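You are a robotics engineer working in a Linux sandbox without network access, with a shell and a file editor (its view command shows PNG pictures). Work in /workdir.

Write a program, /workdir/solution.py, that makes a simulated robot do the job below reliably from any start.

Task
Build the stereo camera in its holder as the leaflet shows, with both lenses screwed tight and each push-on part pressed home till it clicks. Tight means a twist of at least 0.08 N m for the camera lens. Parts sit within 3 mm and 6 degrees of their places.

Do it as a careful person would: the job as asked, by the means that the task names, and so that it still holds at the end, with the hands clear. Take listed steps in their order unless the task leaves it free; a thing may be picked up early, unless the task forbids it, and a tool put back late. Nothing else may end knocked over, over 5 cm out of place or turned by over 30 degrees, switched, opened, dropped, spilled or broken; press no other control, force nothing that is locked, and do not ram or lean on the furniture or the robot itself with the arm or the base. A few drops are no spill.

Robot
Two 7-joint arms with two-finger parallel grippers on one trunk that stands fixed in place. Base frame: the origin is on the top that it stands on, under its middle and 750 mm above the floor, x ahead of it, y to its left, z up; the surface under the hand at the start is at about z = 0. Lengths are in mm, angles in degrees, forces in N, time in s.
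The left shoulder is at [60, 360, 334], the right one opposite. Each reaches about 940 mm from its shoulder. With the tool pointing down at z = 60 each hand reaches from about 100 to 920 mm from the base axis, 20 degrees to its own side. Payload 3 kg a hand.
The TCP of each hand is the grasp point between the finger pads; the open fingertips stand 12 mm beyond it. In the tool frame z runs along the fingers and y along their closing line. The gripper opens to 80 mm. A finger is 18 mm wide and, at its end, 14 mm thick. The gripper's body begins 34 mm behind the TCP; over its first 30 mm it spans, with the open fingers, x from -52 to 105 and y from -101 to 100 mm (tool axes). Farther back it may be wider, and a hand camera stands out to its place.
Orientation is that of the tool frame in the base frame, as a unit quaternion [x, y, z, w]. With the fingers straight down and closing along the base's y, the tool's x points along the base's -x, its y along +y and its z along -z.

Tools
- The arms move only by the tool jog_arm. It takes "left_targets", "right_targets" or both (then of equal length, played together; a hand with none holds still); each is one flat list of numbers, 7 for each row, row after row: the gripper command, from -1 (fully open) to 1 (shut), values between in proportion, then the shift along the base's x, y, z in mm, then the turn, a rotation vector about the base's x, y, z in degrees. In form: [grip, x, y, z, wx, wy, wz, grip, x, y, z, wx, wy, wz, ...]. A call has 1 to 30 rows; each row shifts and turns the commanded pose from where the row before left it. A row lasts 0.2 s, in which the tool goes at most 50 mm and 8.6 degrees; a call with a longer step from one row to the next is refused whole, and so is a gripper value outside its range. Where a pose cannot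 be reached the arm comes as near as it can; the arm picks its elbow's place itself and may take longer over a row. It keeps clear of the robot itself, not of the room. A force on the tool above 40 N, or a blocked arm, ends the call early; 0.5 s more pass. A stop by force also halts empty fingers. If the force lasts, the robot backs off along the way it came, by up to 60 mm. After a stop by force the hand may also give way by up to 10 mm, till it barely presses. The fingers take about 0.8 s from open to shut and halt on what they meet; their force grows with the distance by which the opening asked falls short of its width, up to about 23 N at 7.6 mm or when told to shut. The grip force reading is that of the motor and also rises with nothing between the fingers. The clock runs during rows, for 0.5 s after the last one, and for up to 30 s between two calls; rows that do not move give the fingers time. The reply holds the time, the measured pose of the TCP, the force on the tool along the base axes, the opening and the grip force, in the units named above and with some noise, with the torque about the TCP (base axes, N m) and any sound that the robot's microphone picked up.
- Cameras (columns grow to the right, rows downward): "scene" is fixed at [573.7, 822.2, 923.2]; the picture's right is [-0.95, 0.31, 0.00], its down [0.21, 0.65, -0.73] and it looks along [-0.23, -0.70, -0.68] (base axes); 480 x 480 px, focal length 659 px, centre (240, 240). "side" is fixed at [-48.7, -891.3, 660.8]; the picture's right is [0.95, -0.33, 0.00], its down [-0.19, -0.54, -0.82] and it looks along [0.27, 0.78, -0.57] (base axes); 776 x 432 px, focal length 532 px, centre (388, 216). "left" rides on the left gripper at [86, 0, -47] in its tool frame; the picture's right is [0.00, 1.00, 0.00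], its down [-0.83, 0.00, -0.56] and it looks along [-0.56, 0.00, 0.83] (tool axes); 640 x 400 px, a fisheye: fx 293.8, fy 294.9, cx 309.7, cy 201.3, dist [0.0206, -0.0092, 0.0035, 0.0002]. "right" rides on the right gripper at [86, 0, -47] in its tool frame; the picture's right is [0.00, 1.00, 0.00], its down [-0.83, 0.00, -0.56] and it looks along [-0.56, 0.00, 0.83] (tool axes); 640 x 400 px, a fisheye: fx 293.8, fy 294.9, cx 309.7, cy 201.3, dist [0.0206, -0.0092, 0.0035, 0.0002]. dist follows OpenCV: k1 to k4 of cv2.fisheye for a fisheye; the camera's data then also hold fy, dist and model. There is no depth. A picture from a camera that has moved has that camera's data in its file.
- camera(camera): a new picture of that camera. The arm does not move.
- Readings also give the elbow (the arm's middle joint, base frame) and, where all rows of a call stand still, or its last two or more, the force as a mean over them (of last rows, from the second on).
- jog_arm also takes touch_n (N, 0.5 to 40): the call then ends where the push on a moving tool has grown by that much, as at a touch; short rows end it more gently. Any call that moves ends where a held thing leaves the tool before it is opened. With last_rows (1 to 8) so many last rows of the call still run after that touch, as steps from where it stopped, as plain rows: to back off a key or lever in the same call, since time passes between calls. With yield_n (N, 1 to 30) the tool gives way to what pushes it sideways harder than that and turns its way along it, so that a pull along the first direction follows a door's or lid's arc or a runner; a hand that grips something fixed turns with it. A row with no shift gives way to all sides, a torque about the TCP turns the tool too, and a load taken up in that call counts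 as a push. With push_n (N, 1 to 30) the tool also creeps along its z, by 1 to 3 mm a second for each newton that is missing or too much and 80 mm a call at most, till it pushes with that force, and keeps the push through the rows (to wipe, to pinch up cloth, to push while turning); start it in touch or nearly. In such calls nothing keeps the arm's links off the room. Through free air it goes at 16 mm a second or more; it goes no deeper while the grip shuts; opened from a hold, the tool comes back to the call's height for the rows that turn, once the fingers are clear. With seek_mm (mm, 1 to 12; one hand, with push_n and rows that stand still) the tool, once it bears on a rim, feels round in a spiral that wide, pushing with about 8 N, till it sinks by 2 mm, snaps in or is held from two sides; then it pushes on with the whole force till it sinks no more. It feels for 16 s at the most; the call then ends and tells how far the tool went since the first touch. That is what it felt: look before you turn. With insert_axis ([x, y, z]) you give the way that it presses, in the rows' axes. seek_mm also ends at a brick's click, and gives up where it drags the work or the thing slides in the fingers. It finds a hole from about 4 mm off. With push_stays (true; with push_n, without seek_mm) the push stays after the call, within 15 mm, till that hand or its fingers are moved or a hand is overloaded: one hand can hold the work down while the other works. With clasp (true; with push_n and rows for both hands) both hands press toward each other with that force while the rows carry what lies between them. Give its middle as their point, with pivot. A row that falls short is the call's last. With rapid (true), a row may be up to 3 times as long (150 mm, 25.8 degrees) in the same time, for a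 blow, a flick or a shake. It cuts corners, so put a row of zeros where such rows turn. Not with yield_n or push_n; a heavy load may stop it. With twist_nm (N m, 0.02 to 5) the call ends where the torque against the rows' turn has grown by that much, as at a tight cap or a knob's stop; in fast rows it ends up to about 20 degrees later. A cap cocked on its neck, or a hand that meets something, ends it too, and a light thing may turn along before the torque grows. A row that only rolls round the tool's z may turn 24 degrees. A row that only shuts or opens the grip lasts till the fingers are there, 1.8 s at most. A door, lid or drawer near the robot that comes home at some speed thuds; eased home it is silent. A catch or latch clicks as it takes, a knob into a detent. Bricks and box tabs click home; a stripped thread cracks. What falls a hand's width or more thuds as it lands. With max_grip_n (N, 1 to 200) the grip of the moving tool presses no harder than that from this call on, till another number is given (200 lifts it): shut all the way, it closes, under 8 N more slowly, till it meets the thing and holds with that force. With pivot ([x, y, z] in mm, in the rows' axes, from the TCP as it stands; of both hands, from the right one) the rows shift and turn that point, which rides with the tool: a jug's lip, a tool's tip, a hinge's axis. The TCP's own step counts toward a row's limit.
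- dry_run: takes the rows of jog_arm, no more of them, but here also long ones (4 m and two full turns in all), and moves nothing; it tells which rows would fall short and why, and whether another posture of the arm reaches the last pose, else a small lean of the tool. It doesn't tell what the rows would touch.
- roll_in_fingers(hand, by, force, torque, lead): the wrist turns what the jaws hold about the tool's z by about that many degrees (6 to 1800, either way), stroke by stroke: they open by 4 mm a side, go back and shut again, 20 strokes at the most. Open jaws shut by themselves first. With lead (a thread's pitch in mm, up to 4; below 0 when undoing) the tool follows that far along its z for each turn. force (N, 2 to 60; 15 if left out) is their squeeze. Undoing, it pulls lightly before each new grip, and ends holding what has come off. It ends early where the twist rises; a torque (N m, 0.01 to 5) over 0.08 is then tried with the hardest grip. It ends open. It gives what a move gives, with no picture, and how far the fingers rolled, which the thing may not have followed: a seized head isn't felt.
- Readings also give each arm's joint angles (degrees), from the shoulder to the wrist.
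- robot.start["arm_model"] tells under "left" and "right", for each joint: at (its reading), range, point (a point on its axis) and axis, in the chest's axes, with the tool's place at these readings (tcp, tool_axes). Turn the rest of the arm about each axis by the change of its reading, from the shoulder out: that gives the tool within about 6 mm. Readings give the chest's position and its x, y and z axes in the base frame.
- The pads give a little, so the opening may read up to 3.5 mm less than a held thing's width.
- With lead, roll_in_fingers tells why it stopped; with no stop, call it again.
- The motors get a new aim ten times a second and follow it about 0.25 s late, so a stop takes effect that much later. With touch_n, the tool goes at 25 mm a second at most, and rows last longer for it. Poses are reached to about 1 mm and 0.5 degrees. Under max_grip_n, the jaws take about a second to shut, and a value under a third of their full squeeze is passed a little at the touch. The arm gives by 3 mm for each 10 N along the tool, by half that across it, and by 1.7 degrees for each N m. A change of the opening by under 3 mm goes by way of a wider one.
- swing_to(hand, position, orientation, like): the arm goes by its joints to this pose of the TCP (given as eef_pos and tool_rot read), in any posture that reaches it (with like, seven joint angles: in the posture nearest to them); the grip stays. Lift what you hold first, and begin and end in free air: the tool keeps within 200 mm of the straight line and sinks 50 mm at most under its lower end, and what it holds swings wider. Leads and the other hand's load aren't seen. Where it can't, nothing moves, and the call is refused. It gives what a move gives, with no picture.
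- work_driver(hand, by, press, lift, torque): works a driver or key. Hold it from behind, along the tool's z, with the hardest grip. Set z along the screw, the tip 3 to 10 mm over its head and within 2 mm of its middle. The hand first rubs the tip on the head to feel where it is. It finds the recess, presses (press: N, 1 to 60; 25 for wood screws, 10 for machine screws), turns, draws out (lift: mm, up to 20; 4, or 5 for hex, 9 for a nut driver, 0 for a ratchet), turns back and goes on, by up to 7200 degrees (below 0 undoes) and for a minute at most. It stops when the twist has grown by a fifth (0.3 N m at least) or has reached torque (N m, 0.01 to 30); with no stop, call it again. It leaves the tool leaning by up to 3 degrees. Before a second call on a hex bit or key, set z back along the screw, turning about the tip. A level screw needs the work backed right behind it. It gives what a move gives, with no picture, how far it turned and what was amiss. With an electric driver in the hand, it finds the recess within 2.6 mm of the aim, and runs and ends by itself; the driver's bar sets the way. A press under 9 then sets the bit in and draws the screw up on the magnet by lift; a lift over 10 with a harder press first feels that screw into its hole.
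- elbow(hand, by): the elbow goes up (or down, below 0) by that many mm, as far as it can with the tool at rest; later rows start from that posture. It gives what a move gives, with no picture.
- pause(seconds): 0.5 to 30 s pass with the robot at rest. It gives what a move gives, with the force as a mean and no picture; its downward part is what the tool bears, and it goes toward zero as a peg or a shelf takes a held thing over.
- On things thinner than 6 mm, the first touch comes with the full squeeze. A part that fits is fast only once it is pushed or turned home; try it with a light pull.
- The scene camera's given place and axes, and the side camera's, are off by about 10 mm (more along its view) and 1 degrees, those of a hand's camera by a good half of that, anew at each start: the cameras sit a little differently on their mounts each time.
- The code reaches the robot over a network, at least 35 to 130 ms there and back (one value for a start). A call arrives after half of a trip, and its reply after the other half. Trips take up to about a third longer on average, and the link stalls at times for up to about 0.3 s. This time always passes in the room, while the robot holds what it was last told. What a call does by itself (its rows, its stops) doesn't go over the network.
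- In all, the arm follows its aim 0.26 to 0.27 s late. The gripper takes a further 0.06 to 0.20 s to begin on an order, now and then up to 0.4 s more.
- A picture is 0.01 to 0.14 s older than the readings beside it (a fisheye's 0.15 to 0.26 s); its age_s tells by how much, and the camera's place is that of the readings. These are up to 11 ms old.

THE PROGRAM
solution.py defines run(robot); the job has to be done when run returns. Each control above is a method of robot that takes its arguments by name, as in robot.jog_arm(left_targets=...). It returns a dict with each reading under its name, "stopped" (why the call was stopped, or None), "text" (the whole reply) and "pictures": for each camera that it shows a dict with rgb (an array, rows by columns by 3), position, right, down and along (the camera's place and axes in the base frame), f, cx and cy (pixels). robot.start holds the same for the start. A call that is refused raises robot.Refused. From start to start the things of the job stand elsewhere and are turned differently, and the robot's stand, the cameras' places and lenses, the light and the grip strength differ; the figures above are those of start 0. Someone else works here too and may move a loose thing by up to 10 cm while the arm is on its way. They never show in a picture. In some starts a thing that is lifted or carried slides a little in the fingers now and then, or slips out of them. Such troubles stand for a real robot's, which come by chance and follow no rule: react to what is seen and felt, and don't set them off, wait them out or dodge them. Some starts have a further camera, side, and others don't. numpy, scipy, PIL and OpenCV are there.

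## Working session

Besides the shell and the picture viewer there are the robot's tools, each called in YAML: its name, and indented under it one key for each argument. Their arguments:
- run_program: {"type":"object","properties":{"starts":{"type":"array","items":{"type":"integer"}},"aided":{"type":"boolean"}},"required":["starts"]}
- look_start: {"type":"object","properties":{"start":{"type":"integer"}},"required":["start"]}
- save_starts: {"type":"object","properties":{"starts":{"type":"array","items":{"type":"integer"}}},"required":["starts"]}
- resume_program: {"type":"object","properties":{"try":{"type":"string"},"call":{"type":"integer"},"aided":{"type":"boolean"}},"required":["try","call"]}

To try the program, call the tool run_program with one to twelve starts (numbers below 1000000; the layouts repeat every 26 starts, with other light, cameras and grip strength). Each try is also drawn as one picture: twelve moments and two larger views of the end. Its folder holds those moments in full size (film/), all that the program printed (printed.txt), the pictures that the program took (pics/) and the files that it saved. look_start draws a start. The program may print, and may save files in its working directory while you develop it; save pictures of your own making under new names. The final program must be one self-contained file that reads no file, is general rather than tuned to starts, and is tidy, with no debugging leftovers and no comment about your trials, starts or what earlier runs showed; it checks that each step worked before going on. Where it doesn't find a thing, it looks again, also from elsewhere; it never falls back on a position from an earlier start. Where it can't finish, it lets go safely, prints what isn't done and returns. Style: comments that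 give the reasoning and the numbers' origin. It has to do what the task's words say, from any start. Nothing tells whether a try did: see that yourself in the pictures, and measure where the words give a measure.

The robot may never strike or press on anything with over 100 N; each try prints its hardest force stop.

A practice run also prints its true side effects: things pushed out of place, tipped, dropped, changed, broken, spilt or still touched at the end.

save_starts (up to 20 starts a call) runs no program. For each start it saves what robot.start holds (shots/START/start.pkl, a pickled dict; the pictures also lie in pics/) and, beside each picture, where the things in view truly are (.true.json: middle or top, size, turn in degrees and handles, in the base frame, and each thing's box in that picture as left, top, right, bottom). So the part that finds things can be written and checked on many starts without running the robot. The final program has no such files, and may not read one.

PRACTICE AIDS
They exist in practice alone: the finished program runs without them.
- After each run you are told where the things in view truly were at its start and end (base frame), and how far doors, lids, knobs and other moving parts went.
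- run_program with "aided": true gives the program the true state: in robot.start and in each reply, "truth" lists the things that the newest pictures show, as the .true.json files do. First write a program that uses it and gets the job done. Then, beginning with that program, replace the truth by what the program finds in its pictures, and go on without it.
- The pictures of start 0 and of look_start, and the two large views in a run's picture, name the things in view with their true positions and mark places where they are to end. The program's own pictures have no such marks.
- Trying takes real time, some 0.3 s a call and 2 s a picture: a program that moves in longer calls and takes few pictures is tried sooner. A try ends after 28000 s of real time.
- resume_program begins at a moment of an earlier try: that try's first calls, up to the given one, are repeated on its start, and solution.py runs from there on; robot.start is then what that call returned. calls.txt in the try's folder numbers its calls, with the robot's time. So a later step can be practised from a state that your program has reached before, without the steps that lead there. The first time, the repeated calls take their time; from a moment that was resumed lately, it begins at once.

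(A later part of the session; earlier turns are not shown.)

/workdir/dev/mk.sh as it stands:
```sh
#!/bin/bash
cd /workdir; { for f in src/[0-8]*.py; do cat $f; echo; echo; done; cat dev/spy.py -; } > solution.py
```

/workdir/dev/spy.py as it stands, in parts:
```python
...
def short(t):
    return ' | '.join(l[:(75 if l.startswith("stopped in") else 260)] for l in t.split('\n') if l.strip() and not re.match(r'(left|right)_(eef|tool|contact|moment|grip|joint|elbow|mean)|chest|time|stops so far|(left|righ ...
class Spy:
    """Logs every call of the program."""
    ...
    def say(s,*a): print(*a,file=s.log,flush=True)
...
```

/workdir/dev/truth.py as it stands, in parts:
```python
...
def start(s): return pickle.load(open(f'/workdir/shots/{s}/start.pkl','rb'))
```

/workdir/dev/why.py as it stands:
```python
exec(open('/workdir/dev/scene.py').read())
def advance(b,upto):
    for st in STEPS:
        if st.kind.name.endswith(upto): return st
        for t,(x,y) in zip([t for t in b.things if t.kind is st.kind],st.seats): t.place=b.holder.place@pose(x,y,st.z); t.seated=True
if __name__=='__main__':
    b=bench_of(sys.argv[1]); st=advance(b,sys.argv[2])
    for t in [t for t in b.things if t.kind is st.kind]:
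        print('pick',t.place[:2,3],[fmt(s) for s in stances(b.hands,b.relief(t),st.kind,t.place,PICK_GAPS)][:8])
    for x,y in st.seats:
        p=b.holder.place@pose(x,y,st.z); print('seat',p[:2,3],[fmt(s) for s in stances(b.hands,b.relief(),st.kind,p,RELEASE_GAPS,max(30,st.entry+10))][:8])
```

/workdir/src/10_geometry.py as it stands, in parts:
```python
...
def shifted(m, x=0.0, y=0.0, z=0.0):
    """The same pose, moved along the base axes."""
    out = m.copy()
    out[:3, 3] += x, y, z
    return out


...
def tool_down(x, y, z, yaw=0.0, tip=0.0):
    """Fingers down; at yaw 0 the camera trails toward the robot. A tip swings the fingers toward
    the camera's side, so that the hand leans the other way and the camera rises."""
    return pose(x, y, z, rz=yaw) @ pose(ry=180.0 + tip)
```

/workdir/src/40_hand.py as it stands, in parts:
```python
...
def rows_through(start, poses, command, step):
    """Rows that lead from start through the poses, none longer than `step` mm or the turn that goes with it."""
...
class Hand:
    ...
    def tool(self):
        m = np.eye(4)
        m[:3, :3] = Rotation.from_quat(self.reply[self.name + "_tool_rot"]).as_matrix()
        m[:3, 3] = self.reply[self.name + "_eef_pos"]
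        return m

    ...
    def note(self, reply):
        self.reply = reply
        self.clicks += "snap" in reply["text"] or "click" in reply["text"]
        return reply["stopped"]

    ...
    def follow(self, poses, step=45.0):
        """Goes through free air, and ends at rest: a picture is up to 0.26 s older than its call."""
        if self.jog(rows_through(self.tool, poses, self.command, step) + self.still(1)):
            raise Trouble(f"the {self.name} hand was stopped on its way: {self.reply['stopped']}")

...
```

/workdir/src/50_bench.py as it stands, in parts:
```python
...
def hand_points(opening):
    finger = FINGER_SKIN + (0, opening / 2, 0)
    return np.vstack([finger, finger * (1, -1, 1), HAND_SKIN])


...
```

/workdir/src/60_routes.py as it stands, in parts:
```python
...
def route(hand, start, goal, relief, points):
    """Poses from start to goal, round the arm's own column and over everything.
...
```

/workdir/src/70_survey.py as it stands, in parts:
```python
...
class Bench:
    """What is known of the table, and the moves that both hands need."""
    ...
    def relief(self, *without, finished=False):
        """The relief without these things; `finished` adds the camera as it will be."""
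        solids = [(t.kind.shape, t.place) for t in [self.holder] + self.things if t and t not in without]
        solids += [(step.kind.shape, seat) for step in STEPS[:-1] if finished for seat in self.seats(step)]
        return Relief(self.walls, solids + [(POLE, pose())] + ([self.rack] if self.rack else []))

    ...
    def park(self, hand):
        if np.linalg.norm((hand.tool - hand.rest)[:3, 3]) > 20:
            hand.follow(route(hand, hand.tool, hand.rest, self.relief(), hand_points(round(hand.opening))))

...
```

```bash
cd /workdir; cat src/35_finding.py; grep -n "rol " runs/026_start94/spy.txt | cut -c1-520; echo; tail -30 runs/026_start95/spy.txt | cut -c1-260
```

```text
# ---------------------------------------------------------------------------------------------
# Finding things: by colour in a plan of the table, then exactly by their edges
# ---------------------------------------------------------------------------------------------

CELL = 2.0                  # mm; plans cover what the arms can reach on this side of the leaflets
PLAN_X, PLAN_Y = np.meshgrid(np.arange(-60, 700, CELL, np.float32), np.arange(-760, 760, CELL, np.float32), indexing="ij")


def cells(points):
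    """The plan's row and column under each point."""
    return tuple(((points[..., k] - plan[0, 0]) / CELL + 0.5).astype(int).clip(0, plan.shape[k] - 1)
                 for k, plan in enumerate((PLAN_X, PLAN_Y)))


def around(place, radius):
    return np.hypot(PLAN_X - place[0, 3], PLAN_Y - place[1, 3]) < radius


def table_tint(shot, hue=None):
    """The table's tint in a picture. From high up it is what most of the bench shows; in a close
    picture it is told from the parts by its hue, which the same camera has seen from high up."""
    if hue is None:
        bench = np.mgrid[120:400:6, -450:450:6, 0:1].reshape(3, -1).T
        tints, weight = shot.tints_at(bench[None])
        return np.median(tints[weight > 0], axis=0)
    tints = shot.tints[::4, ::4].reshape(-1, 3)
    off = np.linalg.norm(tints[:, 1:] - hue, axis=1)
    return np.median(tints[off <= max(0.08, np.percentile(off, 5))], axis=0)


def plan_view(shots, z, window=np.s_[:, :]):
    """The tints, less the table's, as they lie in the plane at that height; steep views count most."""
    points = np.dstack([PLAN_X[window], PLAN_Y[window], 0 * PLAN_X[window] + z])
    total, weights = np.float32(0), np.float32(1e-9)
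    for shot in shots:
        tints, weight = shot.tints_at(points)
        total, weights = total + weight[..., None] * (tints - shot.table), weights + weight[..., None]
    return total / weights


def likeness(tints, colour):
    """From 0 for the table to 1 for that colour. Shade changes brightness most, so it counts least."""
    scale = np.float32([0.3, 1.0, 1.0])
    tints, colour = tints * scale, np.float32(colour) * scale
    along = tints @ colour / (colour @ colour)
    aside = np.linalg.norm(tints - np.clip(along, 0, 1.5)[..., None] * colour, axis=-1)
    return np.clip(along, 0, 1) * np.exp(-(aside / (0.1 + 0.25 * np.linalg.norm(colour))) ** 2)


def mean_between(image, outer, inner, yaw):
    """At each cell, the image's mean between two circles (diameters) or rectangles (pairs) about it."""
    reach = math.ceil(np.linalg.norm(outer) / 2 / CELL)
    grid = np.mgrid[-reach:reach + 1, -reach:reach + 1].transpose(1, 2, 0) * CELL @ pose(rz=yaw)[:2, :2]

    def within(size):
        inside = size / 2 - np.linalg.norm(grid, axis=2) if np.isscalar(size) else (np.divide(size, 2) - abs(grid)).min(2)
        return np.clip(inside / CELL + 0.5, 0, 1) * np.any(size)

    area = within(outer) - within(inner)
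    return cv2.filter2D(image, -1, (area / area.sum()).astype(np.float32), borderType=cv2.BORDER_CONSTANT)


def colour_spots(shots, kind, z, allowed, most, yaws=None):
    """The places, best first, where the kind's patches show and their main colour ends around them."""
    left, top, width, height = cv2.boundingRect(allowed.astype(np.uint8))
    pad = int(kind.size[0] / 2 / CELL) + 8
    window = np.s_[max(0, top - pad):top + height + pad, max(0, left - pad):left + width + pad]
    tints, x, y = plan_view(shots, z + kind.face, window), PLAN_X[window], PLAN_Y[window]
    maps = [likeness(tints, colour) for colour, _, _ in kind.patches]
    edge = kind.patches[0][1]
    best, heading = np.zeros(x.shape), np.zeros(x.shape)
    for yaw in yaws or ([0] if kind.round else range(-180, 0, 5 if kind.size[0] > 100 else 15)):
        means = [mean_between(m, outer, inner, yaw) for m, (_, outer, inner) in zip(maps, kind.patches)]
        means[0] -= mean_between(maps[0], np.add(edge, 18), np.add(edge, 8), yaw)
        score = np.prod(np.clip(means, 0, 1), axis=0) ** (1 / len(means)) * allowed[window]
        heading[score > best] = yaw
        best = np.maximum(best, score)
    spots = []
    while len(spots) < most and best.max() > 0.2:
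        at = np.unravel_index(best.argmax(), best.shape)
        spots.append((best[at], pose(x[at], y[at], z, rz=heading[at])))
        best[np.hypot(x - x[at], y - y[at]) < 0.6 * kind.size[0] + 6] = 0
    return spots


def settle(shots, kind, guess, reach, screens=()):
    """Slides a thing that rests at about `guess`, by up to `reach` mm, till its edges fit.
    Returns its pose and the share of its edges that were found."""
    sightings = [Sighting(shot, kind.shape, screens) for shot in shots]

    def moved(start, x, y, yaw):
        return shifted(start, x, y) @ pose(0, 0, 0, *(yaw * start[2, :3]))

    turn = 0 if kind.round else 1.5 if kind.size[0] > 100 else 6
    shifts = np.linspace(-reach, reach, 13)
    trials = np.array([shifted(turned, x, y) for turned in (moved(guess, 0, 0, yaw) for yaw in {-turn, 0, turn})
                       for x in shifts for y in shifts])
    start = trials[sum(s.search(inverse(s.shot.camera) @ guess, inverse(guess) @ trials, reach / 6) for s in sightings).argmax()]
    found, share, _ = fit(sightings, lambda u: [inverse(shot.camera) @ moved(start, *u) for shot in shots], [3, 3, 3])
    return moved(start, *found), share


def slide_lengthwise(shots, kind, place, reach):
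    """The long edges of a long thing fit anywhere along it, so those across it have to tell where it is.
    Returns the best place within `reach`, and how well these edges fit there."""
    sightings = [Sighting(shot, kind.shape.crosswise()) for shot in shots]

    def agreement(x):
        strength = np.concatenate([s.match(inverse(s.shot.camera) @ place @ pose(x), 1.5)[3] for s in sightings])
        return strength.sum() / (len(strength) + 20)

    best = max(np.arange(-reach, reach + 1.0), key=agreement)
    return place @ pose(best), agreement(best)


def finds(shots, kind, allowed, most, views=3):
    """What looks like this kind, standing as supplied: (quality, pose), best first."""
    found = []
    for colour, guess in colour_spots(shots, kind, kind.stands_at, allowed, most):
        best = sorted(shots, key=lambda s: -s.tints_at(carry(guess, kind.shape.points)[None])[1].mean())[:views]
        # A nearly square part may show its colours a quarter turn off; its holes decide.
        turns = (0, 90) if 0 < abs(kind.size[0] - kind.size[1]) < 5 else (0,)
        place, share = max((settle(best, kind, guess @ pose(rz=turn), 8) for turn in turns), key=lambda f: f[1])
        if kind.size[0] > 100:
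            place, share = settle(best, kind, slide_lengthwise(best, kind, place, 90)[0], 3)
        found.append((math.sqrt(colour) * share, place))
    return sorted(found, key=lambda f: -f[0])


def calibrate_on_holder(shots, holder):
    """Corrects, in place, the seat of the camera that took these shots: with the right one, the holder
    stands on the table and at one place in all of them. Returns that place, or None if there is none."""
    mount, sightings = shots[0].mount, []
    mount[:] = CAMERA_IN_TOOL
    # Unknown are the holder's place and the camera's shift. To begin with, z is 0 and the shift some 10 mm.
    equations, sides = [np.diag([0, 0, 2.0, 0.1, 0.1, 0.1])], [np.zeros(6)]
    shift = np.zeros(3)
    for shot in shots:
        sighting, to_camera, eye = Sighting(shot, HOLDER.shape), inverse(shot.camera), shot.camera[:3, 3]
        for _, spot in colour_spots([shot], HOLDER, 0.0, around(holder, 45), 1, [yaw_of(holder)]):
            sight = (spot[:3, 3] - eye) / (spot[2, 3] - eye[2])
            guess, _ = max((settle([shot], HOLDER, pose(*(spot[:3, 3] + z * sight), rz=yaw_of(holder)), 8)
                            for z in range(-21, 22, 7)), key=lambda found: found[1])
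            for reach in (60, 8):
                found, share, _ = fit([sighting], lambda u: [to_camera @ guess @ pose(*u)], [5, 5, 8, 1, 1, 2], WIDE_FIT)
                guess, agreement = slide_lengthwise([shot], HOLDER, guess @ pose(*found), reach)
            if share > 0.6 and agreement > 0.4:
                sightings.append(sighting)
                equations.append(np.c_[np.eye(3), -shot.camera[:3, :3]])
                sides.append(guess[:3, 3] - shot.camera[:3, :3] @ shift)
                place = np.linalg.lstsq(np.vstack(equations), np.concatenate(sides), rcond=None)[0]
                holder, shift = pose(*place[:3], rz=yaw_of(guess)), place[3:]
                mount[:] = CAMERA_IN_TOOL @ pose(*shift)
    if len(sightings) < 4:
        return None
    # That is good to a millimetre or two. Now all edges of all shots together, with the camera's turn as well.
    found, share, _ = fit(sightings, lambda u: [inverse(s.shot.tool @ mount @ pose(*u[:6])) @ holder @ pose(*u[6:9], rz=u[9])
                                                for s in sightings], [3, 3, 3, 1, 1, 1, 3, 3, 3, 1], WIDE_FIT)
    if share < 0.6 or abs(holder[2, 3] + found[8]) > 2.5:
        return None
    mount[:] = mount @ pose(*found[:6])
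    return holder @ pose(*found[6:9], rz=found[9])
428:340 rol l 1 g0.00 {'hand': 'left', 'by': 60, 'force': 15, 'torque': 0.14, 'lead': 1} t519 [ 249.1 -185.    75.1] yaw-135 tip-0 F [ 1.1 -0.2  0.2] w 39.3 q [ 65  29   5 121  -5  30 -60] fingers rolled: 60.0 | strokes: 1
429:341 rol l 1 g0.00 {'hand': 'left', 'by': 120, 'force': 15, 'torque': 0.14, 'lead': 1} t527 [ 249.4 -185.1   74.8] yaw105 tip0 F [-0.2  0.  -0.5] w 39.2 q [  31   37   39  119  -39   37 -158] fingers rolled: 120.0 | strokes: 2
430:342 rol l 1 g0.00 {'hand': 'left', 'by': 1800, 'force': 15, 'torque': 0.14, 'lead': 1} t595 [ 248.7 -184.7   74.1] yaw152 tip0 F [ 0.1 -0.7 -0.2] w 39.9 q [  29   38   41  118  -42   39 -109] fingers rolled: 892.0 | strokes: 7 | stopped: the twist at the wrist rose to the torque asked for
431:343 rol l 1 g0.00 {'hand': 'left', 'by': 60, 'force': 15, 'torque': 0.14, 'lead': 1} t607 [ 248.2 -184.3   74. ] yaw142 tip0 F [-0.1 -0.6 -0.5] w 39.6 q [  28   39   43  119  -44   39 -118] fingers rolled: 2.0 | strokes: 2 | stopped: the twist at the wrist rose to the torque asked for
432:344 rol l 1 g0.00 {'hand': 'left', 'by': 120, 'force': 15, 'torque': 0.14, 'lead': 1} t620 [ 248.5 -183.8   74. ] yaw127 tip1 F [-0.2  0.  -0.2] w 39.8 q [  25   40   45  118  -46   40 -131] fingers rolled: 9.0 | strokes: 2 | stopped: the twist at the wrist rose to the torque asked for
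473:374 rol r 1 g0.00 {'hand': 'right', 'by': 60, 'force': 15, 'torque': 0.14, 'lead': 1} t668 [249.6 -34.7  74.1] yaw-0 tip-0 F [ 0.1  0.4 -0.7] w 39.4 q [109  11 -42 158  30  15  39] fingers rolled: 60.0 | strokes: 1
474:375 rol r 1 g0.00 {'hand': 'right', 'by': 120, 'force': 15, 'torque': 0.14, 'lead': 1} t685 [250.  -34.4  73.8] yaw-0 tip0 F [-0.2 -0.5  0.3] w 40.1 q [ 96   9 -31 159  21  14  45] fingers rolled: 120.0 | strokes: 3
475:376 rol r 1 g0.00 {'hand': 'right', 'by': 1800, 'force': 15, 'torque': 0.14, 'lead': 1} t756 [249.7 -35.2  73.6] yaw49 tip-0 F [-0.1 -0.7  0.1] w 39.2 q [ 80   8 -17 160  10  13   3] fingers rolled: 890.0 | strokes: 8 | stopped: the twist at the wrist rose to the torque asked for
476:377 rol r 1 g0.00 {'hand': 'right', 'by': 60, 'force': 15, 'torque': 0.14, 'lead': 1} t768 [250.  -35.1  73.6] yaw40 tip-0 F [-0.6  0.3 -0.2] w 39.5 q [ 80   8 -18 160  11  12  12] fingers rolled: 2.0 | strokes: 2 | stopped: the twist at the wrist rose to the torque asked for
477:378 rol r 1 g0.00 {'hand': 'right', 'by': 120, 'force': 15, 'torque': 0.14, 'lead': 1} t781 [250.  -35.1  73.6] yaw22 tip-0 F [ 0.3 -1.2  0.3] w 40.0 q [ 83   8 -20 160  11  12  30] fingers rolled: 9.0 | strokes: 2 | stopped: the twist at the wrist rose to the torque asked for

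280 jog l 3 g0.10  t503 [ 199.5 -234.   119.5] yaw-90 tip-15 F [ 0.5  0.3 -0.5] w 36.3 q [ 55  26  20 124 -15  17  -4] 
281 camera left
   # SEATED camera lens gap 0.10 [ 0.32  0.13 -0.    1.26  0.29  0.  ] share 0.78 [0.27 0.17 0.24 0.34 0.43 2.  ]
282 dry left 5 left hand would fall short: row 3, 4, 5 (row 3: the arm would meet the other arm; short by 0.0 mm and 4.0 degrees; no clear posture reaches the last pose from here; it does with the tool turned by [4.
283 dry left 6 left hand would fall short: row 4, 5, 6 (row 4: the arm would meet the other arm; short by 0.0 mm and 5.0 degrees; no clear posture reaches the last pose from here; it does with the tool turned by [7.
284 dry left 7 left hand would fall short: row 5, 6, 7 (row 5: the arm would meet the other arm; short by 0.0 mm and 6.0 degrees; no clear posture reaches the last pose from here; it does with the tool turned by [11
285 dry left 8 left hand would fall short: row 6, 7, 8 (row 6: the arm would meet the other arm; short by 0.0 mm and 8.0 degrees; no clear posture reaches the last pose from here; it does with the tool turned by [-1
286 dry left 10 left hand would fall short: row 8, 9, 10 (row 8: the arm would meet the other arm; short by 0.0 mm and 9.0 degrees; no clear posture reaches the last pose from here; it does with the tool turned by [-
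287 dry left 11 left hand would fall short: row 9, 10, 11 (row 9: the arm would meet the other arm; short by 0.0 mm and 12.0 degrees; no clear posture reaches the last pose from here; it does with the tool turned by 
288 dry left 11 left hand would fall short: row 5, 6, 7, 8, 9, 10, 11 (row 5: the arm would meet the other arm; short by 0.0 mm and 12.0 degrees; no clear posture reaches the last pose from here; it does with the too
289 dry left 5 left hand would fall short: row 3 (row 3: the arm would meet the other arm; short by 0.0 mm and 3.0 degrees; no clear posture reaches the last pose from here; it does with the tool turned by [0.0, 15.
290 dry left 18 left hand would fall short: row 12, 13, 14, 15, 16, 17, 18 (row 12: the arm would meet the other arm; short by 0.0 mm and 8.0 degrees; no clear posture reaches the last pose from here; it does with th
291 dry left 9 left hand would fall short: row 4, 5, 6, 7, 8, 9 (row 4: the arm would meet the other arm; short by 0.0 mm and 5.0 degrees; no clear posture reaches the last pose from here; it does with the tool turn
292 dry left 12 left hand would fall short: row 9, 10, 11, 12 (row 9: the arm would meet the other arm; short by 0.0 mm and 4.0 degrees; no clear posture reaches the last pose from here; it does with the tool turned 
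   # FAILED Traceback (most recent call last):
  File "solution.py", line 1502, in run
    try: B.build(); say('DONE')
         ~~~~~~~^^
  File "solution.py", line 1450, in build
    self.do_step(step)
    ~~~~~~~~~~~~^^^^^^
  File "solution.py", line 1441, in do_step
    self.screw_tight(thing)
    ~~~~~~~~~~~~~~~~^^^^^^^
  File "solution.py", line 1403, in screw_tight
    stance = self.planner.best_holds(found, 1)[0]
             ~~~~~~~~~~~~~~~~~~~~~~~~~~~~~~~~~^^^
IndexError: list index out of range

   # REAL 607 cpu 93
```

```bash
cd /workdir; grep -n " dry " runs/026_start94/spy.txt | awk '{print $1}' | cut -d: -f2 | awk 'NR==1{s=$1;p=$1;next} {if($1!=p+1){print s"-"p" ("p-s+1")"; s=$1} p=$1} END{print s"-"p" ("p-s+1")"}' | tr '\n' ' '; echo; grep -n "PLAN track" runs/026_start94/spy.txt;  awk '/PLAN track/{c++} c>=2' runs/026_start94/spy.txt | head -60 | cut -c1-330
```

```text
17-17 (1) 20-20 (1) 23-23 (1) 26-26 (1) 30-30 (1) 34-34 (1) 37-37 (1) 40-40 (1) 45-46 (2) 65-66 (2) 88-89 (2) 112-113 (2) 136-137 (2) 157-158 (2) 175-176 (2) 197-200 (4) 220-226 (7) 228-232 (5) 234-239 (6) 241-246 (6) 248-248 (1) 250-250 (1) 252-252 (1) 254-254 (1) 256-256 (1) 258-258 (1) 260-260 (1) 262-262 (1) 264-264 (1) 266-266 (1) 268-268 (1) 270-270 (1) 272-272 (1) 274-274 (1) 276-276 (1) 278-278 (1) 280-280 (1) 282-282 (1) 284-284 (1) 286-286 (1) 288-288 (1) 290-301 (12) 314-318 (5) 335-335 (1) 348-349 (2) 365-365 (1) 381-382 (2) 405-406 (2) 429-441 (13) 463-464 (2) 484-485 (2) 507-510 (4) 531-534 (4) 564-1570 (1007) 1573-1580 (8) 1583-1595 (13) 1597-1598 (2) 1600-1602 (3) 1604-1608 (5) 1610-1616 (7) 1618-1618 (1) 1620-1620 (1) 1622-1622 (1) 1624-1624 (1) 1626-1626 (1) 1628-1628 (1) 
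660:   # PLAN tracking marker [ 419.62 -414.3 ] l y5 t-30 s0 h29 o16 c3.6 > l y-46 t-30 s0 h29 o10 c1.6 [ 232.72 -230.76]
694:   # PLAN tracking marker [ 431.25 -485.6 ] r y-41 t-30 s0 h29 o16 c1.6 > r y118 t-30 s0 h29 o6 c6.2 [ 266.72 -230.75]
   # PLAN tracking marker [ 431.25 -485.6 ] r y-41 t-30 s0 h29 o16 c1.6 > r y118 t-30 s0 h29 o6 c6.2 [ 266.72 -230.75]
535 jog r 23 g0.20  t1012 [ 432.7 -487.2   79.4] yaw-60 tip-30 F [-0.1 -0.2 -0.2] w 31.8 q [  68  -75 -101  160 -124   83  114] 
536 camera right
   # locate tracking marker [ 431.02 -485.97] moved [-0.23 -0.37] yaw 0.0 share 0.94
537 jog r 4 g0.20 {'touch_n': 6} t1013 [ 430.4 -485.1   58.6] yaw-60 tip-30 F [-0.6 -0.1  0.7] w 31.8 q [  70  -75 -105  159 -127   82  116] 
538 jog r 5 g0.20 {'touch_n': 6} t1015 [ 430.6 -485.7   36. ] yaw-60 tip-30 F [0.4 0.6 0.6] w 31.8 q [  72  -75 -109  158 -131   81  117] 
539 jog r 1 g0.20  t1016 [ 430.6 -485.8   36.1] yaw-60 tip-30 F [ 1.5 -0.2  0.7] w 31.8 q [  72  -75 -109  158 -131   81  117] 
540 jog r 1 g0.20  t1017 [ 430.4 -487.    35.2] yaw-60 tip-30 F [ 0.2 -0.3  0.3] w 31.8 q [  72  -75 -109  158 -130   81  117] 
541 jog r 1 g0.20  t1018 [ 431.  -485.1   35.2] yaw-60 tip-30 F [-1.6  0.4 -0.1] w 31.8 q [  72  -76 -109  158 -131   82  117] 
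542 jog r 1 g1.00  t1019 [ 431.  -485.1   35.1] yaw-60 tip-30 F [-0.1 -0.8 -0.4] w 15.0 q [  72  -76 -109  158 -131   82  117] 
543 camera right
   # locate tracking marker [ 430.65 -485.29] moved [-0.37  0.67] yaw 0.0 share 0.65
   # held [ 0.06 -0.4   0.08] [ 0.08  0.07 -0.06]
544 jog r 30 g1.00  t1023 [ 393.1 -300.8   89.3] yaw61 tip-30 F [-0.1  0.2  0.8] w 15.0 q [  82  -50 -116  162  -98   14   -4] right hand out of reach, approached as far as the arm can: row 18 (row 18: the arm would meet the robot's body; short by 13.0 mm and 8.0 degrees)
545 jog r 2 g1.00  t1024 [ 394.  -300.3   75.8] yaw61 tip-30 F [ 0.2  0.2 -1.3] w 15.0 q [  84  -52 -120  160 -103   15   -1] 
546 camera right
   # load [0. 0. 0.] [-0.38 -0.08  0.   -1.67] share 0.84 along 0.26
   # load [-1.  0.  0.] [ 0.59 -0.08  0.05 -1.51] share 0.84 along -0.38
   # refit camera cover [0.06 0.11 0.55 0.15] share 0.92 [0.44 0.21 0.1  0.08]
547 jog r 30 g1.00  t1032 [ 318.3 -256.3   87.8] yaw115 tip-30 F [0.1 0.2 0.6] w 15.0 q [ 142  -30 -145  142 -161  -30   43] 
548 jog r 10 g1.00  t1035 [ 297.  -244.    90.4] yaw128 tip-29 F [ 0.5 -0.4  0.2] w 15.0 q [ 149  -29 -146  142 -165  -32   39] 
549 jog r 10 g1.00  t1038 [ 279.8 -236.3   88.1] yaw137 tip-29 F [ 0.5  0.4 -0.5] w 15.0 q [ 156  -28 -149  142 -165  -33   34] 
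550 jog r 6 g1.00  t1040 [ 270.8 -231.4   86.7] yaw142 tip-28 F [-0.2  0.1 -0.1] w 15.0 q [ 159  -27 -151  143 -165  -33   31] right hand out of reach, approached as far as the arm can: row 6 (row 6: joint 5, 6 at its end (1 is at the shoulder); short by 3.0 mm and 2.0 degrees)
551 jog r 4 g1.00  t1041 [ 265.8 -231.3   86.9] yaw144 tip-28 F [-0.4  0.2 -0.9] w 15.0 q [ 161  -27 -152  144 -165  -33   30] 
552 jog r 3 g1.00  t1042 [ 264.9 -231.    86.6] yaw144 tip-28 F [-0.5 -1.2  0.2] w 15.0 q [ 161  -27 -151  144 -165  -33   30] right hand out of reach, approached as far as the arm can: row 1 (row 1: joint 1, 5, 6 at its end (1 is at the shoulder); short by 3.0 mm and 1.0 degrees)
553 jog r 3 g1.00  t1043 [ 264.9 -231.    86.6] yaw145 tip-28 F [0.2 0.4 0. ] w 15.0 q [ 161  -27 -152  144 -165  -33   30] right hand out of reach, approached as far as the arm can: row 1 (row 1: joint 1, 5, 6 at its end (1 is at the shoulder); short by 3.0 mm and 2.0 degrees)
554 jog r 9 g1.00 {'touch_n': 5} t1046 [ 260.4 -228.8   85.2] yaw147 tip-28 F [0.1 0.5 0.6] w 15.0 q [ 162  -27 -152  144 -164  -33   28] 
555 jog r 7 g1.00 {'touch_n': 5} t1048 [ 260.7 -229.3   85.1] yaw148 tip-28 F [-0.3 -1.1  4.7] w 15.0 q [ 162  -27 -152  144 -165  -33   27] right hand out of reach, approached as far as the arm can: row 7 (row 7: joint 1, 5, 6 at its end (1 is at the shoulder); short by 3.0 mm and 1.0 degrees) | stopped in row 7 (right hand): t
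556 jog r 8 g1.00 {'touch_n': 5} t1049 [ 260.7 -229.7   85. ] yaw148 tip-28 F [-0.8  0.3  7.5] w 15.0 q [ 162  -27 -152  144 -165  -33   26] right hand out of reach, approached as far as the arm can: row 2 (row 2: joint 1, 5, 6 at its end (1 is at the shoulder); short by 3.0 mm and 1.0 degrees)
557 jog r 8 g1.00 {'touch_n': 5} t1050 [ 260.6 -230.4   84.9] yaw148 tip-28 F [ 0.8 -0.1  0.5] w 15.0 q [ 162  -27 -153  144 -165  -33   26] right hand out of reach, approached as far as the arm can: row 3 (row 3: joint 1, 5, 6 at its end (1 is at the shoulder); short by 3.0 mm and 1.0 degrees) | stopped in row 3 (right hand): t
558 jog r 4 g1.00 {'touch_n': 5} t1052 [ 260.6 -230.5   84.8] yaw148 tip-28 F [-0.2 -0.2  0.9] w 15.0 q [ 162  -27 -153  144 -165  -33   26] stopped in row 2 (right hand): the force on the tool changed by as much as 
559 jog r 10 g1.00 {'push_n': 8, 'seek_mm': 4, 'insert_axis': [0, 0, -1]} t1071 [ 263.5 -228.9   73.4] yaw148 tip-29 F [-0.7  0.4  4. ] w 14.7 q [ 163  -30 -153  143 -165  -32   26] right hand out of reach, approached as far as the arm can: row 10 (row 10: joint 1, 5, 6 at its end (1 is at the shoulder); short by 0.0 mm and 0.0 
560 jog r 6 g1.00 {'touch_n': 14.0} t1073 [ 263.7 -229.    73.3] yaw148 tip-29 F [0.4 0.4 1.6] w 14.7 q [ 163  -30 -154  143 -165  -32   25] stopped in row 5 (right hand): the force on the tool changed by as much as 
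   # sunk gap -1.80 off [-3.4   1.74] stalls 2
   # clicks 0
561 jog r 1 g0.45  t1074 [ 263.6 -229.    73.3] yaw148 tip-28 F [-0.8  0.   0.1] w 21.3 q [ 163  -29 -154  143 -165  -31   25] 
562 jog r 3 g0.45  t1076 [ 261.8 -228.3   82.9] yaw148 tip-28 F [-0.3 -0.8  0.5] w 21.3 q [ 163  -27 -153  144 -164  -33   26] right hand out of reach, approached as far as the arm can: row 1 (row 1: joint 1, 5, 6 at its end (1 is at the shoulder); short by 12.0 mm and 0.0 degrees)
563 camera right
   # SEATED tracking marker gap -1.80 [-0.18 -0.02  0.48  0.08 -0.66  0.  ] share 0.88 [0.26 0.33 0.11 0.95 0.7  2.  ]
564 dry right 15 right hand would fall short: row 1, 2, 3, 4, 10, 11, 12, 13, 14, 15 (row 1: joint 1, 5, 6 at its end (1 is at the shoulder); short by 34.0 mm and 3.0 degrees; another posture of the arm reaches the la
565 dry right 15 right hand would fall short: row 1, 2, 3, 4, 10, 11, 12, 13, 14, 15 (row 1: joint 1, 5, 6 at its end (1 is at the shoulder); short by 34.0 mm and 3.0 degrees; another posture of the arm reaches the la
566 dry right 14 right hand would fall short: row 1, 2, 3, 4, 9, 10, 11, 12, 13, 14 (row 1: joint 1, 5, 6 at its end (1 is at the shoulder); short by 34.0 mm and 3.0 degrees; another posture of the arm reaches the las
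567 dry right 14 right hand would fall short: row 1, 2, 3, 4, 9, 10, 11, 12, 13, 14 (row 1: joint 1, 5, 6 at its end (1 is at the shoulder); short by 34.0 mm and 3.0 degrees; another posture of the arm reaches the las
568 dry right 16 right hand would fall short: row 1, 2, 3, 4, 10, 11, 12, 13, 14, 15, 16 (row 1: joint 1, 5, 6 at its end (1 is at the shoulder); short by 34.0 mm and 3.0 degrees; another posture of the arm reaches th
569 dry right 14 right hand would fall short: row 1, 2, 3, 4, 9, 10, 11, 12, 13, 14 (row 1: joint 1, 5, 6 at its end (1 is at the shoulder); short by 34.0 mm and 3.0 degrees; another posture of the arm reaches the las
570 dry right 12 right hand would fall short: row 1, 2, 3, 4, 8, 9, 10, 11, 12 (row 1: joint 1, 5, 6 at its end (1 is at the shoulder); short by 34.0 mm and 3.0 degrees; another posture of the arm reaches the last pos
571 dry right 14 right hand would fall short: row 1, 2, 3, 4, 9, 10, 11, 12, 13, 14 (row 1: joint 1, 5, 6 at its end (1 is at the shoulder); short by 34.0 mm and 3.0 degrees; another posture of the arm reaches the las
572 dry right 12 right hand would fall short: row 1, 2, 3, 4, 8, 9, 10, 11, 12 (row 1: joint 1, 5, 6 at its end (1 is at the shoulder); short by 34.0 mm and 3.0 degrees; another posture of the arm reaches the last pos
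573 dry right 14 right hand would fall short: row 1, 2, 3, 4, 5, 9, 10, 11, 12, 13, 14 (row 1: joint 1, 5, 6 at its end (1 is at the shoulder); short by 34.0 mm and 3.0 degrees; another posture of the arm reaches the 
574 dry right 17 right hand would fall short: row 1, 2, 3, 4, 10, 11, 12, 13, 14, 15, 16, 17 (row 1: joint 1, 5, 6 at its end (1 is at the shoulder); short by 34.0 mm and 3.0 degrees; another posture of the arm reache
575 dry right 15 right hand would fall short: row 1, 2, 3, 4, 8, 9, 10, 11, 12, 13, 14, 15 (row 1: joint 1, 5, 6 at its end (1 is at the shoulder); short by 34.0 mm and 3.0 degrees; another posture of the arm reaches 
576 dry right 15 right hand would fall short: row 1, 2, 3, 4 (row 1: joint 1, 5, 6 at its end (1 is at the shoulder); short by 34.0 mm and 3.0 degrees; another posture of the arm reaches the last pose)
577 dry right 15 right hand would fall short: row 1, 2, 3, 4 (row 1: joint 1, 5, 6 at its end (1 is at the shoulder); short by 34.0 mm and 3.0 degrees; another posture of the arm reaches the last pose)
578 dry right 14 right hand would fall short: row 1, 2, 3, 4, 11, 12, 13 (row 1: joint 1, 5, 6 at its end (1 is at the shoulder); short by 34.0 mm and 3.0 degrees; another posture of the arm reaches the last pose)
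579 dry right 12 right hand would fall short: row 1, 2, 3, 4, 8, 9, 10, 11, 12 (row 1: joint 1, 5, 6 at its end (1 is at the shoulder); short by 34.0 mm and 3.0 degrees; another posture of the arm reaches the last pos
580 dry right 14 right hand would fall short: row 1, 2, 3, 4, 7, 8, 9, 10, 11, 12, 13, 14 (row 1: joint 1, 5, 6 at its end (1 is at the shoulder); short by 34.0 mm and 3.0 degrees; another posture of the arm reaches t
581 dry right 14 right hand would fall short: row 1, 2, 3, 4, 12, 13 (row 1: joint 1, 5, 6 at its end (1 is at the shoulder); short by 34.0 mm and 3.0 degrees; another posture of the arm reaches the last pose)
582 dry right 16 right hand would fall short: row 1, 2, 3, 4, 8, 9, 10, 11, 12, 13, 14, 15, 16 (row 1: joint 1, 5, 6 at its end (1 is at the shoulder); short by 34.0 mm and 3.0 degrees; another posture of the arm reac
583 dry right 16 right hand would fall short: row 1, 2, 3, 4 (row 1: joint 1, 5, 6 at its end (1 is at the shoulder); short by 34.0 mm and 3.0 degrees; another posture of the arm reaches the last pose)
584 dry right 14 right hand would fall short: row 1, 2, 3, 4, 7, 8, 9, 10, 11, 12, 13, 14 (row 1: joint 1, 5, 6 at its end (1 is at the shoulder); short by 34.0 mm and 3.0 degrees; another posture of the arm reaches t
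```

```bash
cd /workdir; cat > dev/run_x.py <<'EOF'
def run(robot):
    global say
    spy=Spy(robot); say=lambda *a: spy.say('   #',*a); b=Bench(spy); L,R=b.hands
    for h in b.hands:
        h.follow([shifted(h.tool,z=380-h.tool[2,3])]); b.park(h)
    print(robot.start['arm_model'])
    def swing(h,tool,like):
        h.note(spy.swing_to(hand=h.name,position=[float(v) for v in tool[:3,3]],orientation=[float(v) for v in Rotation.from_matrix(tool[:3,:3]).as_quat()],like=like))
    for h in b.hands: swing(h,h.rest,[17*h.side,0,0,70,0,70,0])
    b.walls[:]=0; rel=b.relief()
    def ask(h,tool):
        way=route(h,h.tool,shifted(tool,z=30),rel,hand_points(36))+[tool]
        rows=rows_through(h.tool,way,0,4000.)
        t=robot.dry_run(**{h.name+'_targets':[float(v) for r in rows for v in r]})['text']
        return len(rows),short(t)[:150]
    for h in (L,R):
        for yaw in range(-180,180,15):
            t0=time.time(); print(h.name,yaw,ask(h,tool_down(199,-234,75,yaw)),'%.1f'%(time.time()-t0))
    swing(R,tool_down(60,-700,600,-90),[-90,0,0,70,0,70,0])
    for yaw in range(-210,-60,15): print('side',yaw,ask(L,tool_down(199,-234,75,yaw)))
EOF
dev/mk.sh < dev/run_x.py; python dev/why.py runs/025_start91 marker 2>&1 | tail -5; grep -n "PLAN camera lens" runs/026_start9*/spy.txt; grep -B4 "^340 rol\|^374 rol" runs/026_start94/spy.txt | cut -c1-200
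```

```text
                                                ~~~~~~~^^^^^^^^^^^^^^^^^^^^^^^^^^^^^^^^^^^^^^^^^^^^^^^
  File "/workdir/src/75_plan.py", line 59, in stances
    for grasp in choice:
                 ^^^^^^
TypeError: 'Kind' object is not iterable
runs/026_start94/spy.txt:396:   # PLAN camera lens [ 400.12 -301.11] l y2 t0 s0 h32 o16 c0.1 > l y-4 t0 s0 h32 o10 c0.0 [ 249.71 -184.75]
runs/026_start94/spy.txt:438:   # PLAN camera lens [ 410.17 -360.26] r y-29 t0 s0 h32 o16 c0.2 > r y0 t0 s0 h32 o10 c0.0 [249.67 -34.75]
runs/026_start95/spy.txt:341:   # PLAN camera lens [ 389.53 -361.59] l y20 t-15 s0 h32 o16 c1.2 > l y-13 t-15 s0 h32 o10 c0.3 [ 199.97 -234.78]
336 jog l 4 g-0.05  t508 [ 249.7 -183.9  103.5] yaw-75 tip0 F [-0.1 -0.3 -0.5] w 42.0 q [ 92  27 -21 121  16  35 -15] 
337 jog l 6 g-0.05 {'touch_n': 6} t510 [ 251.  -185.3   75.9] yaw-75 tip-0 F [-0.5  0.7  0.1] w 42.0 q [ 90  30 -18 120  18  32 -17] 
338 jog l 1 g-0.05  t511 [ 251.  -185.3   75. ] yaw-75 tip-0 F [-0.1  0.2  0. ] w 42.0 q [ 91  30 -19 120  18  31 -16] 
339 jog l 1 g-0.05  t512 [ 250.2 -184.8   75.2] yaw-75 tip0 F [ 0.1 -0.1  0.1] w 42.0 q [ 90  30 -19 120  18  32 -16] 
340 rol l 1 g0.00 {'hand': 'left', 'by': 60, 'force': 15, 'torque': 0.14, 'lead': 1} t519 [ 249.1 -185.    75.1] yaw-135 tip-0 F [ 1.1 -0.2  0.2] w 39.3 q [ 65  29   5 121  -5  30 -60] fingers rolled:
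--
370 jog r 1 g-0.05  t659 [250.  -35.   74.9] yaw60 tip0 F [-0.5  0.2  0.2] w 42.1 q [118  13 -50 158  35  17 -25] 
371 jog r 1 g-0.05  t660 [249.  -34.5  74.8] yaw60 tip0 F [ 0.4 -0.5 -0.1] w 42.1 q [118  13 -50 158  35  17 -25] 
372 jog r 1 g-0.05  t661 [250.1 -35.1  75.1] yaw60 tip0 F [ 0.6 -0.6 -0.1] w 42.1 q [117  13 -50 158  35  17 -25] 
373 jog r 1 g-0.05  t661 [249.8 -35.   75. ] yaw60 tip-0 F [-0.1  0.8 -0.2] w 42.1 q [117  13 -49 158  36  17 -26] 
374 rol r 1 g0.00 {'hand': 'right', 'by': 60, 'force': 15, 'torque': 0.14, 'lead': 1} t668 [249.6 -34.7  74.1] yaw-0 tip-0 F [ 0.1  0.4 -0.7] w 39.4 q [109  11 -42 158  30  15  39] fingers rolled: 60.
```

run_program:
  starts: [95]
  aided: true

```text
start 95: the program ran to its end; ended at 21 s after 65 calls; force stops 0; side effects: none; picture: runs/027_start95/film.png
truly, at the start (base frame, mm): heat sink middle [51.0, 185.0, 7.0], turned -98.0 degrees; image sensor middle [135.0, 123.0, 6.0], turned -120.0 degrees; lens mount middle [368.0, 91.0, 9.0], turned -86.0 degrees; image sensor middle [209.0, 81.0, 6.0], turned -109.0 degrees; lens mount middle [313.0, 162.0, 9.0], turned -101.0 degrees; tracking marker middle [356.0, -472.0, 25.0], turned -107.0 degrees; tracking marker middle [345.0, -506.0, 25.0], turned -107.0 degrees; tracking marker middle [334.0, -540.0, 25.0], turned -107.0 degrees; tracking marker middle [323.0, -575.0, 25.0], turned -107.0 degrees; processor module middle [91.0, -11.0, 10.0], turned -70.0 degrees; pattern projector middle [189.0, 158.0, 17.0], turned -71.0 degrees; camera lens middle [390.0, -362.0, 29.0], turned -107.0 degrees; camera lens middle [372.0, -419.0, 29.0], turned -107.0 degrees; camera cover middle [306.0, -95.0, 22.0], turned -89.0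 degrees; lens hood middle [254.0, -400.0, 15.0], turned -100.0 degrees; work lamp middle [173.0, -358.0, 9.0], turned -88.0 degrees
truly, at the end (base frame, mm): heat sink middle [51.0, 185.0, 7.0], turned -98.0 degrees; image sensor middle [135.0, 123.0, 6.0], turned -120.0 degrees; lens mount middle [368.0, 91.0, 9.0], turned -86.0 degrees; image sensor middle [209.0, 81.0, 6.0], turned -109.0 degrees; lens mount middle [313.0, 162.0, 9.0], turned -101.0 degrees; tracking marker middle [356.0, -472.0, 25.0], turned -107.0 degrees; tracking marker middle [345.0, -506.0, 25.0], turned -107.0 degrees; tracking marker middle [334.0, -540.0, 25.0], turned -107.0 degrees; tracking marker middle [323.0, -575.0, 25.0], turned -107.0 degrees; processor module middle [91.0, -11.0, 10.0], turned -70.0 degrees; pattern projector middle [189.0, 158.0, 17.0], turned -71.0 degrees; camera lens middle [390.0, -362.0, 29.0], turned -107.0 degrees; camera lens middle [372.0, -419.0, 29.0], turned -107.0 degrees; camera cover middle [306.0, -95.0, 22.0], turned -89.0 degrees; lens hood middle [254.0, -400.0, 15.0], turned -100.0 degrees; work lamp middle [173.0, -358.0, 9.0], turned -88.0 degrees
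16, 'right hand would fall short: row 13, 14, 15, 16 (row 13: joint 4 at its end (1 is at the shoulder); short by 34.0 mm and 0.0 degrees; no clear posture') 1.1
right 45 (16, 'right hand would fall short: row 13, 14, 15, 16 (row 13: joint 4 at its end (1 is at the shoulder); short by 34.0 mm and 0.0 degrees; no clear posture') 0.8
right 60 (16, 'right hand would fall short: row 13, 14, 15, 16 (row 13: joint 4 at its end (1 is at the shoulder); short by 34.0 mm and 0.0 degrees; no clear posture') 0.8
right 75 (16, 'right hand would fall short: row 13, 14, 15, 16 (row 13: joint 4 at its end (1 is at the shoulder); short by 34.0 mm and 0.0 degrees; no clear posture') 0.8
right 90 (16, 'right hand would fall short: row 13, 14, 15, 16 (row 13: joint 4 at its end (1 is at the shoulder); short by 34.0 mm and 0.0 degrees; another posture ') 0.8
right 105 (16, 'right hand would fall short: row 13, 14, 15, 16 (row 13: joint 4 at its end (1 is at the shoulder); short by 34.0 mm and 0.0 degrees; no clear posture') 0.8
right 120 (16, 'right hand would fall short: row 13, 14, 15, 16 (row 13: joint 4 at its end (1 is at the shoulder); short by 34.0 mm and 0.0 degrees; no clear posture') 0.8
right 135 (16, 'right hand would fall short: row 13, 14, 15, 16 (row 13: joint 4 at its end (1 is at the shoulder); short by 34.0 mm and 0.0 degrees; no clear posture') 0.8
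right 150 (16, 'right hand would fall short: row 13, 14, 15, 16 (row 13: joint 4 at its end (1 is at the shoulder); short by 34.0 mm and 0.0 degrees; no clear posture') 0.8
right 165 (16, 'right hand would fall short: row 13, 14, 15, 16 (row 13: joint 4 at its end (1 is at the shoulder); short by 34.0 mm and 0.0 degrees; no clear posture') 0.8
side -210 (23, "left hand would fall short: row 21, 22, 23 (row 21: the arm would meet the robot's body; short by 12.0 mm and 2.0 degrees; no clear posture reaches th")
side -195 (23, "left hand would fall short: row 23 (row 23: the arm would meet the robot's body; short by 29.0 mm and 0.0 degrees; no clear posture reaches the last p")
side -180 (23, 'every row is in reach')
side -165 (23, 'every row is in reach')
side -150 (23, 'every row is in reach')
side -135 (23, 'every row is in reach')
side -120 (23, 'every row is in reach')
side -105 (23, 'every row is in reach')
side -90 (23, 'every row is in reach')
side -75 (23, "left hand would fall short: row 21, 22, 23 (row 21: the arm would meet the robot's body; short by 8.0 mm and 1.0 degrees; no clear posture reaches the")
```

```bash
cd /workdir; head -28 runs/027_start95/printed.txt | cut -c1-2600; grep -v " dry " runs/027_start95/spy.txt | cut -c1-250
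```

```text
{'left': {'at': [35.62, 29.69, 3.41, 87.48, -1.9, 62.88, 39.47], 'range': [[-164.0, 164.0], [-99.0, 99.0], [-164.0, 164.0], [6.0, 174.0], [-164.0, 164.0], [-33.0, 179.0], [-209.0, 119.0]], 'point': [[60.0, 360.0, 0.0], [60.0, 360.0, 0.0], [187.2, 268.8, 274.5], [242.5, 223.2, 233.8], [537.2, -15.8, 132.1], [537.2, -15.8, 132.1], [605.2, -71.7, 25.1]], 'axis': [[0.0, 0.0, -1.0], [0.5825, 0.8129, 0.0], [-0.4026, 0.2885, -0.8687], [0.6234, 0.7813, -0.0295], [-0.6873, 0.5656, 0.4558], [0.6354, 0.7722, 0.0], [-0.0001, 0.0001, 1.0]], 'slides': [False, False, False, False, False, False, False], 'tcp': [605.2, -71.7, -74.9], 'tool_axes': [[-1.0, -0.0004, -0.0001], [-0.0004, 1.0, -0.0001], [0.0001, -0.0001, -1.0]]}, 'right': {'at': [-11.33, -35.81, -0.32, 149.32, -0.21, 66.5, -11.53], 'range': [[-164.0, 164.0], [-99.0, 99.0], [-164.0, 164.0], [6.0, 174.0], [-164.0, 164.0], [-33.0, 179.0], [-209.0, 119.0]], 'point': [[60.0, -360.0, 0.0], [60.0, -360.0, 0.0], [-121.3, -323.7, 256.3], [-55.8, -337.3, 304.6], [321.4, -414.4, 227.1], [321.4, -414.4, 227.1], [407.7, -431.9, 120.1]], 'axis': [[0.0, 0.0, 1.0], [0.1965, 0.9805, 0.0], [-0.5738, 0.115, 0.8109], [0.2008, 0.9796, 0.0032], [0.8986, -0.1829, -0.3988], [0.1994, 0.9799, -0.0001], [0.0, -0.0001, -1.0]], 'slides': [False, False, False, False, False, False, False], 'tcp': [407.7, -431.9, 20.1], 'tool_axes': [[-1.0, -0.0004, 0.0], [-0.0004, 1.0, -0.0001], [0.0, -0.0001, -1.0]]}}
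left -180 (23, 'left hand would fall short: row 21, 22, 23 (row 21: the arm would meet the other arm; short by 11.0 mm and 2.0 degrees; no clear posture reaches the l') 1.1
left -165 (23, 'left hand would fall short: row 21, 22, 23 (row 21: the arm would meet the other arm; short by 10.0 mm and 2.0 degrees; no clear posture reaches the l') 1.0
left -150 (23, 'left hand would fall short: row 21, 22, 23 (row 21: the arm would meet the other arm; short by 10.0 mm and 2.0 degrees; no clear posture reaches the l') 0.9
left -135 (23, 'left hand would fall short: row 21, 22, 23 (row 21: the arm would meet the other arm; short by 10.0 mm and 1.0 degrees; no clear posture reaches the l') 0.8
left -120 (23, 'left hand would fall short: row 21, 22, 23 (row 21: the arm would meet the other arm; short by 10.0 mm and 1.0 degrees; no clear posture reaches the l') 1.0
left -105 (23, 'left hand would fall short: row 21, 22, 23 (row 21: the arm would meet the other arm; short by 9.0 mm and 1.0 degrees; no clear posture reaches the la') 1.0
left -90 (23, 'left hand would fall short: row 21, 22, 23 (row 21: the arm would meet the other arm; short by 9.0 mm and 1.0 degrees; no clear posture reaches the la') 0.9
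left -75 (23, 'left hand would fall short: row 21, 22, 23 (row 21: the arm would meet the other arm; short by 9.0 mm and 1.0 degrees; no clear posture reaches the la') 0.9
left -60 (23, "left hand would fall short: row 21, 22, 23 (row 21: the arm would meet the robot's body; short by 16.0 mm and 1.0 degrees; no clear posture reaches th") 1.2
left -45 (23, "left hand would fall short: row 21, 22, 23 (row 21: the arm would meet the robot's body; short by 15.0 mm and 1.0 degrees; no clear posture reaches th") 1.1
left -30 (23, "left hand would fall short: row 21, 22, 23 (row 21: the arm would meet the robot's body; short by 12.0 mm and 0.0 degrees; no clear posture reaches th") 1.2
left -15 (23, 'left hand would fall short: row 21, 22, 23 (row 21: the arm would meet the other arm; short by 9.0 mm and 0.0 degrees; no clear posture reaches the la') 1.1
left 0 (23, 'left hand would fall short: row 21, 22, 23 (row 21: the arm would meet the other arm; short by 10.0 mm and 0.0 degrees; no clear posture reaches the l') 0.9
left 15 (23, 'left hand would fall short: row 21, 22, 23 (row 21: the arm would meet the other arm; short by 10.0 mm and 0.0 degrees; no clear posture reaches the l') 1.1
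left 30 (23, 'left hand would fall short: row 21, 22, 23 (row 21: the arm would meet the other arm; short by 10.0 mm and 0.0 degrees; no clear posture reaches the l') 1.1
left 45 (23, 'left hand would fall short: row 21, 22, 23 (row 21: the arm would meet the other arm; short by 12.0 mm and 0.0 degrees; no clear posture reaches the l') 1.1
left 60 (23, 'left hand would fall short: row 21, 22, 23 (row 21: the arm would meet the other arm; short by 11.0 mm and 3.0 degrees; no clear posture reaches the l') 1.1
left 75 (23, 'left hand would fall short: row 21, 22, 23 (row 21: the arm would meet the other arm; short by 11.0 mm and 3.0 degrees; no clear posture reaches the l') 0.9
left 90 (23, 'left hand would fall short: row 21, 22, 23 (row 21: the arm would meet the other arm; short by 11.0 mm and 3.0 degrees; no clear posture reaches the l') 1.1
left 105 (23, 'left hand would fall short: row 21, 22, 23 (row 21: the arm would meet the other arm; short by 11.0 mm and 3.0 degrees; no clear posture reaches the l') 1.1
left 120 (23, 'left hand would fall short: row 21, 22, 23 (row 21: the arm would meet the other arm; short by 16.0 mm and 4.0 degrees; no clear posture reaches the l') 1.0
left 135 (23, 'left hand would fall short: row 21, 22, 23 (row 21: the arm would meet the other arm; short by 16.0 mm and 4.0 degrees; no clear posture reaches the l') 1.1
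left 150 (23, 'left hand would fall short: row 21, 22, 23 (row 21: the arm would meet the other arm; short by 12.0 mm and 2.0 degrees; no clear posture reaches the l') 1.0
left 165 (23, 'left hand would fall short: row 21, 22, 23 (row 21: the arm would meet the other arm; short by 11.0 mm and 2.0 degrees; no clear posture reaches the l') 1.1
right -180 (18, 'right hand would fall short: row 15, 16, 17, 18 (row 15: joint 4 at its end (1 is at the shoulder); short by 35.0 mm and 0.0 degrees; another posture ') 0.9
right -165 (19, 'right hand would fall short: row 16, 17, 18, 19 (row 16: joint 4 at its end (1 is at the shoulder); short by 36.0 mm and 0.0 degrees; another posture ') 0.8
right -150 (20, 'right hand would fall short: row 16, 17, 18, 19, 20 (row 16: joint 4, 7 at its end (1 is at the shoulder); short by 9.0 mm and 0.0 degrees; another po') 1.0
1 jog l 4 g-1.00  t1 [605.8 -71.7 379.9] yaw-0 tip0 F [-0.7 -1.3  0.3] w 80.0 q [36 27  4 74 -2 79 39] 
2 jog l 24 g-1.00  t7 [418.8 471.2 559.4] yaw17 tip-0 F [ 0.  -0.5  0.4] w 80.0 q [  8 -32 -17 115  -9  96  10] 
3 jog r 2 g-1.00  t8 [ 407.8 -431.7  379.7] yaw0 tip-0 F [-0.4 -0.8  0.3] w 80.5 q [-11 -37   0 146   0  70 -12] 
4 jog r 11 g-1.00  t11 [ 420.6 -470.2  560.2] yaw-17 tip0 F [ 0.   0.  -0.1] w 80.5 q [-16 -30  -1 114   0  96   0] 
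5 swi l 1 g0.00 {'hand': 'left', 'position': [420.0, 470.0, 560.0], 'orientation': [-0.14780941112961063, 0.9890158633619168, 9.050716111186642e-18, 6.055975556860637e-17], 'like': [17, 0, 0, 70, 0, 70, 0]} t12 [420.2 470.3 559.7] yaw17 tip-0 F [-0.4
6 swi r 1 g0.00 {'hand': 'right', 'position': [420.0, -470.0, 560.0], 'orientation': [0.14780941112961063, 0.9890158633619168, -9.050716111186642e-18, 6.055975556860637e-17], 'like': [-17, 0, 0, 70, 0, 70, 0]} t14 [ 419.8 -469.5  560.6] yaw-17 tip-0 
7 swi r 1 g0.00 {'hand': 'right', 'position': [60.0, -700.0, 600.0], 'orientation': [0.7071067811865475, 0.7071067811865475, -4.3297802811774664e-17, 4.3297802811774664e-17], 'like': [-90, 0, 0, 70, 0, 70, 0]} t20 [  59.8 -699.6  599.7] yaw-90 tip-0 
```

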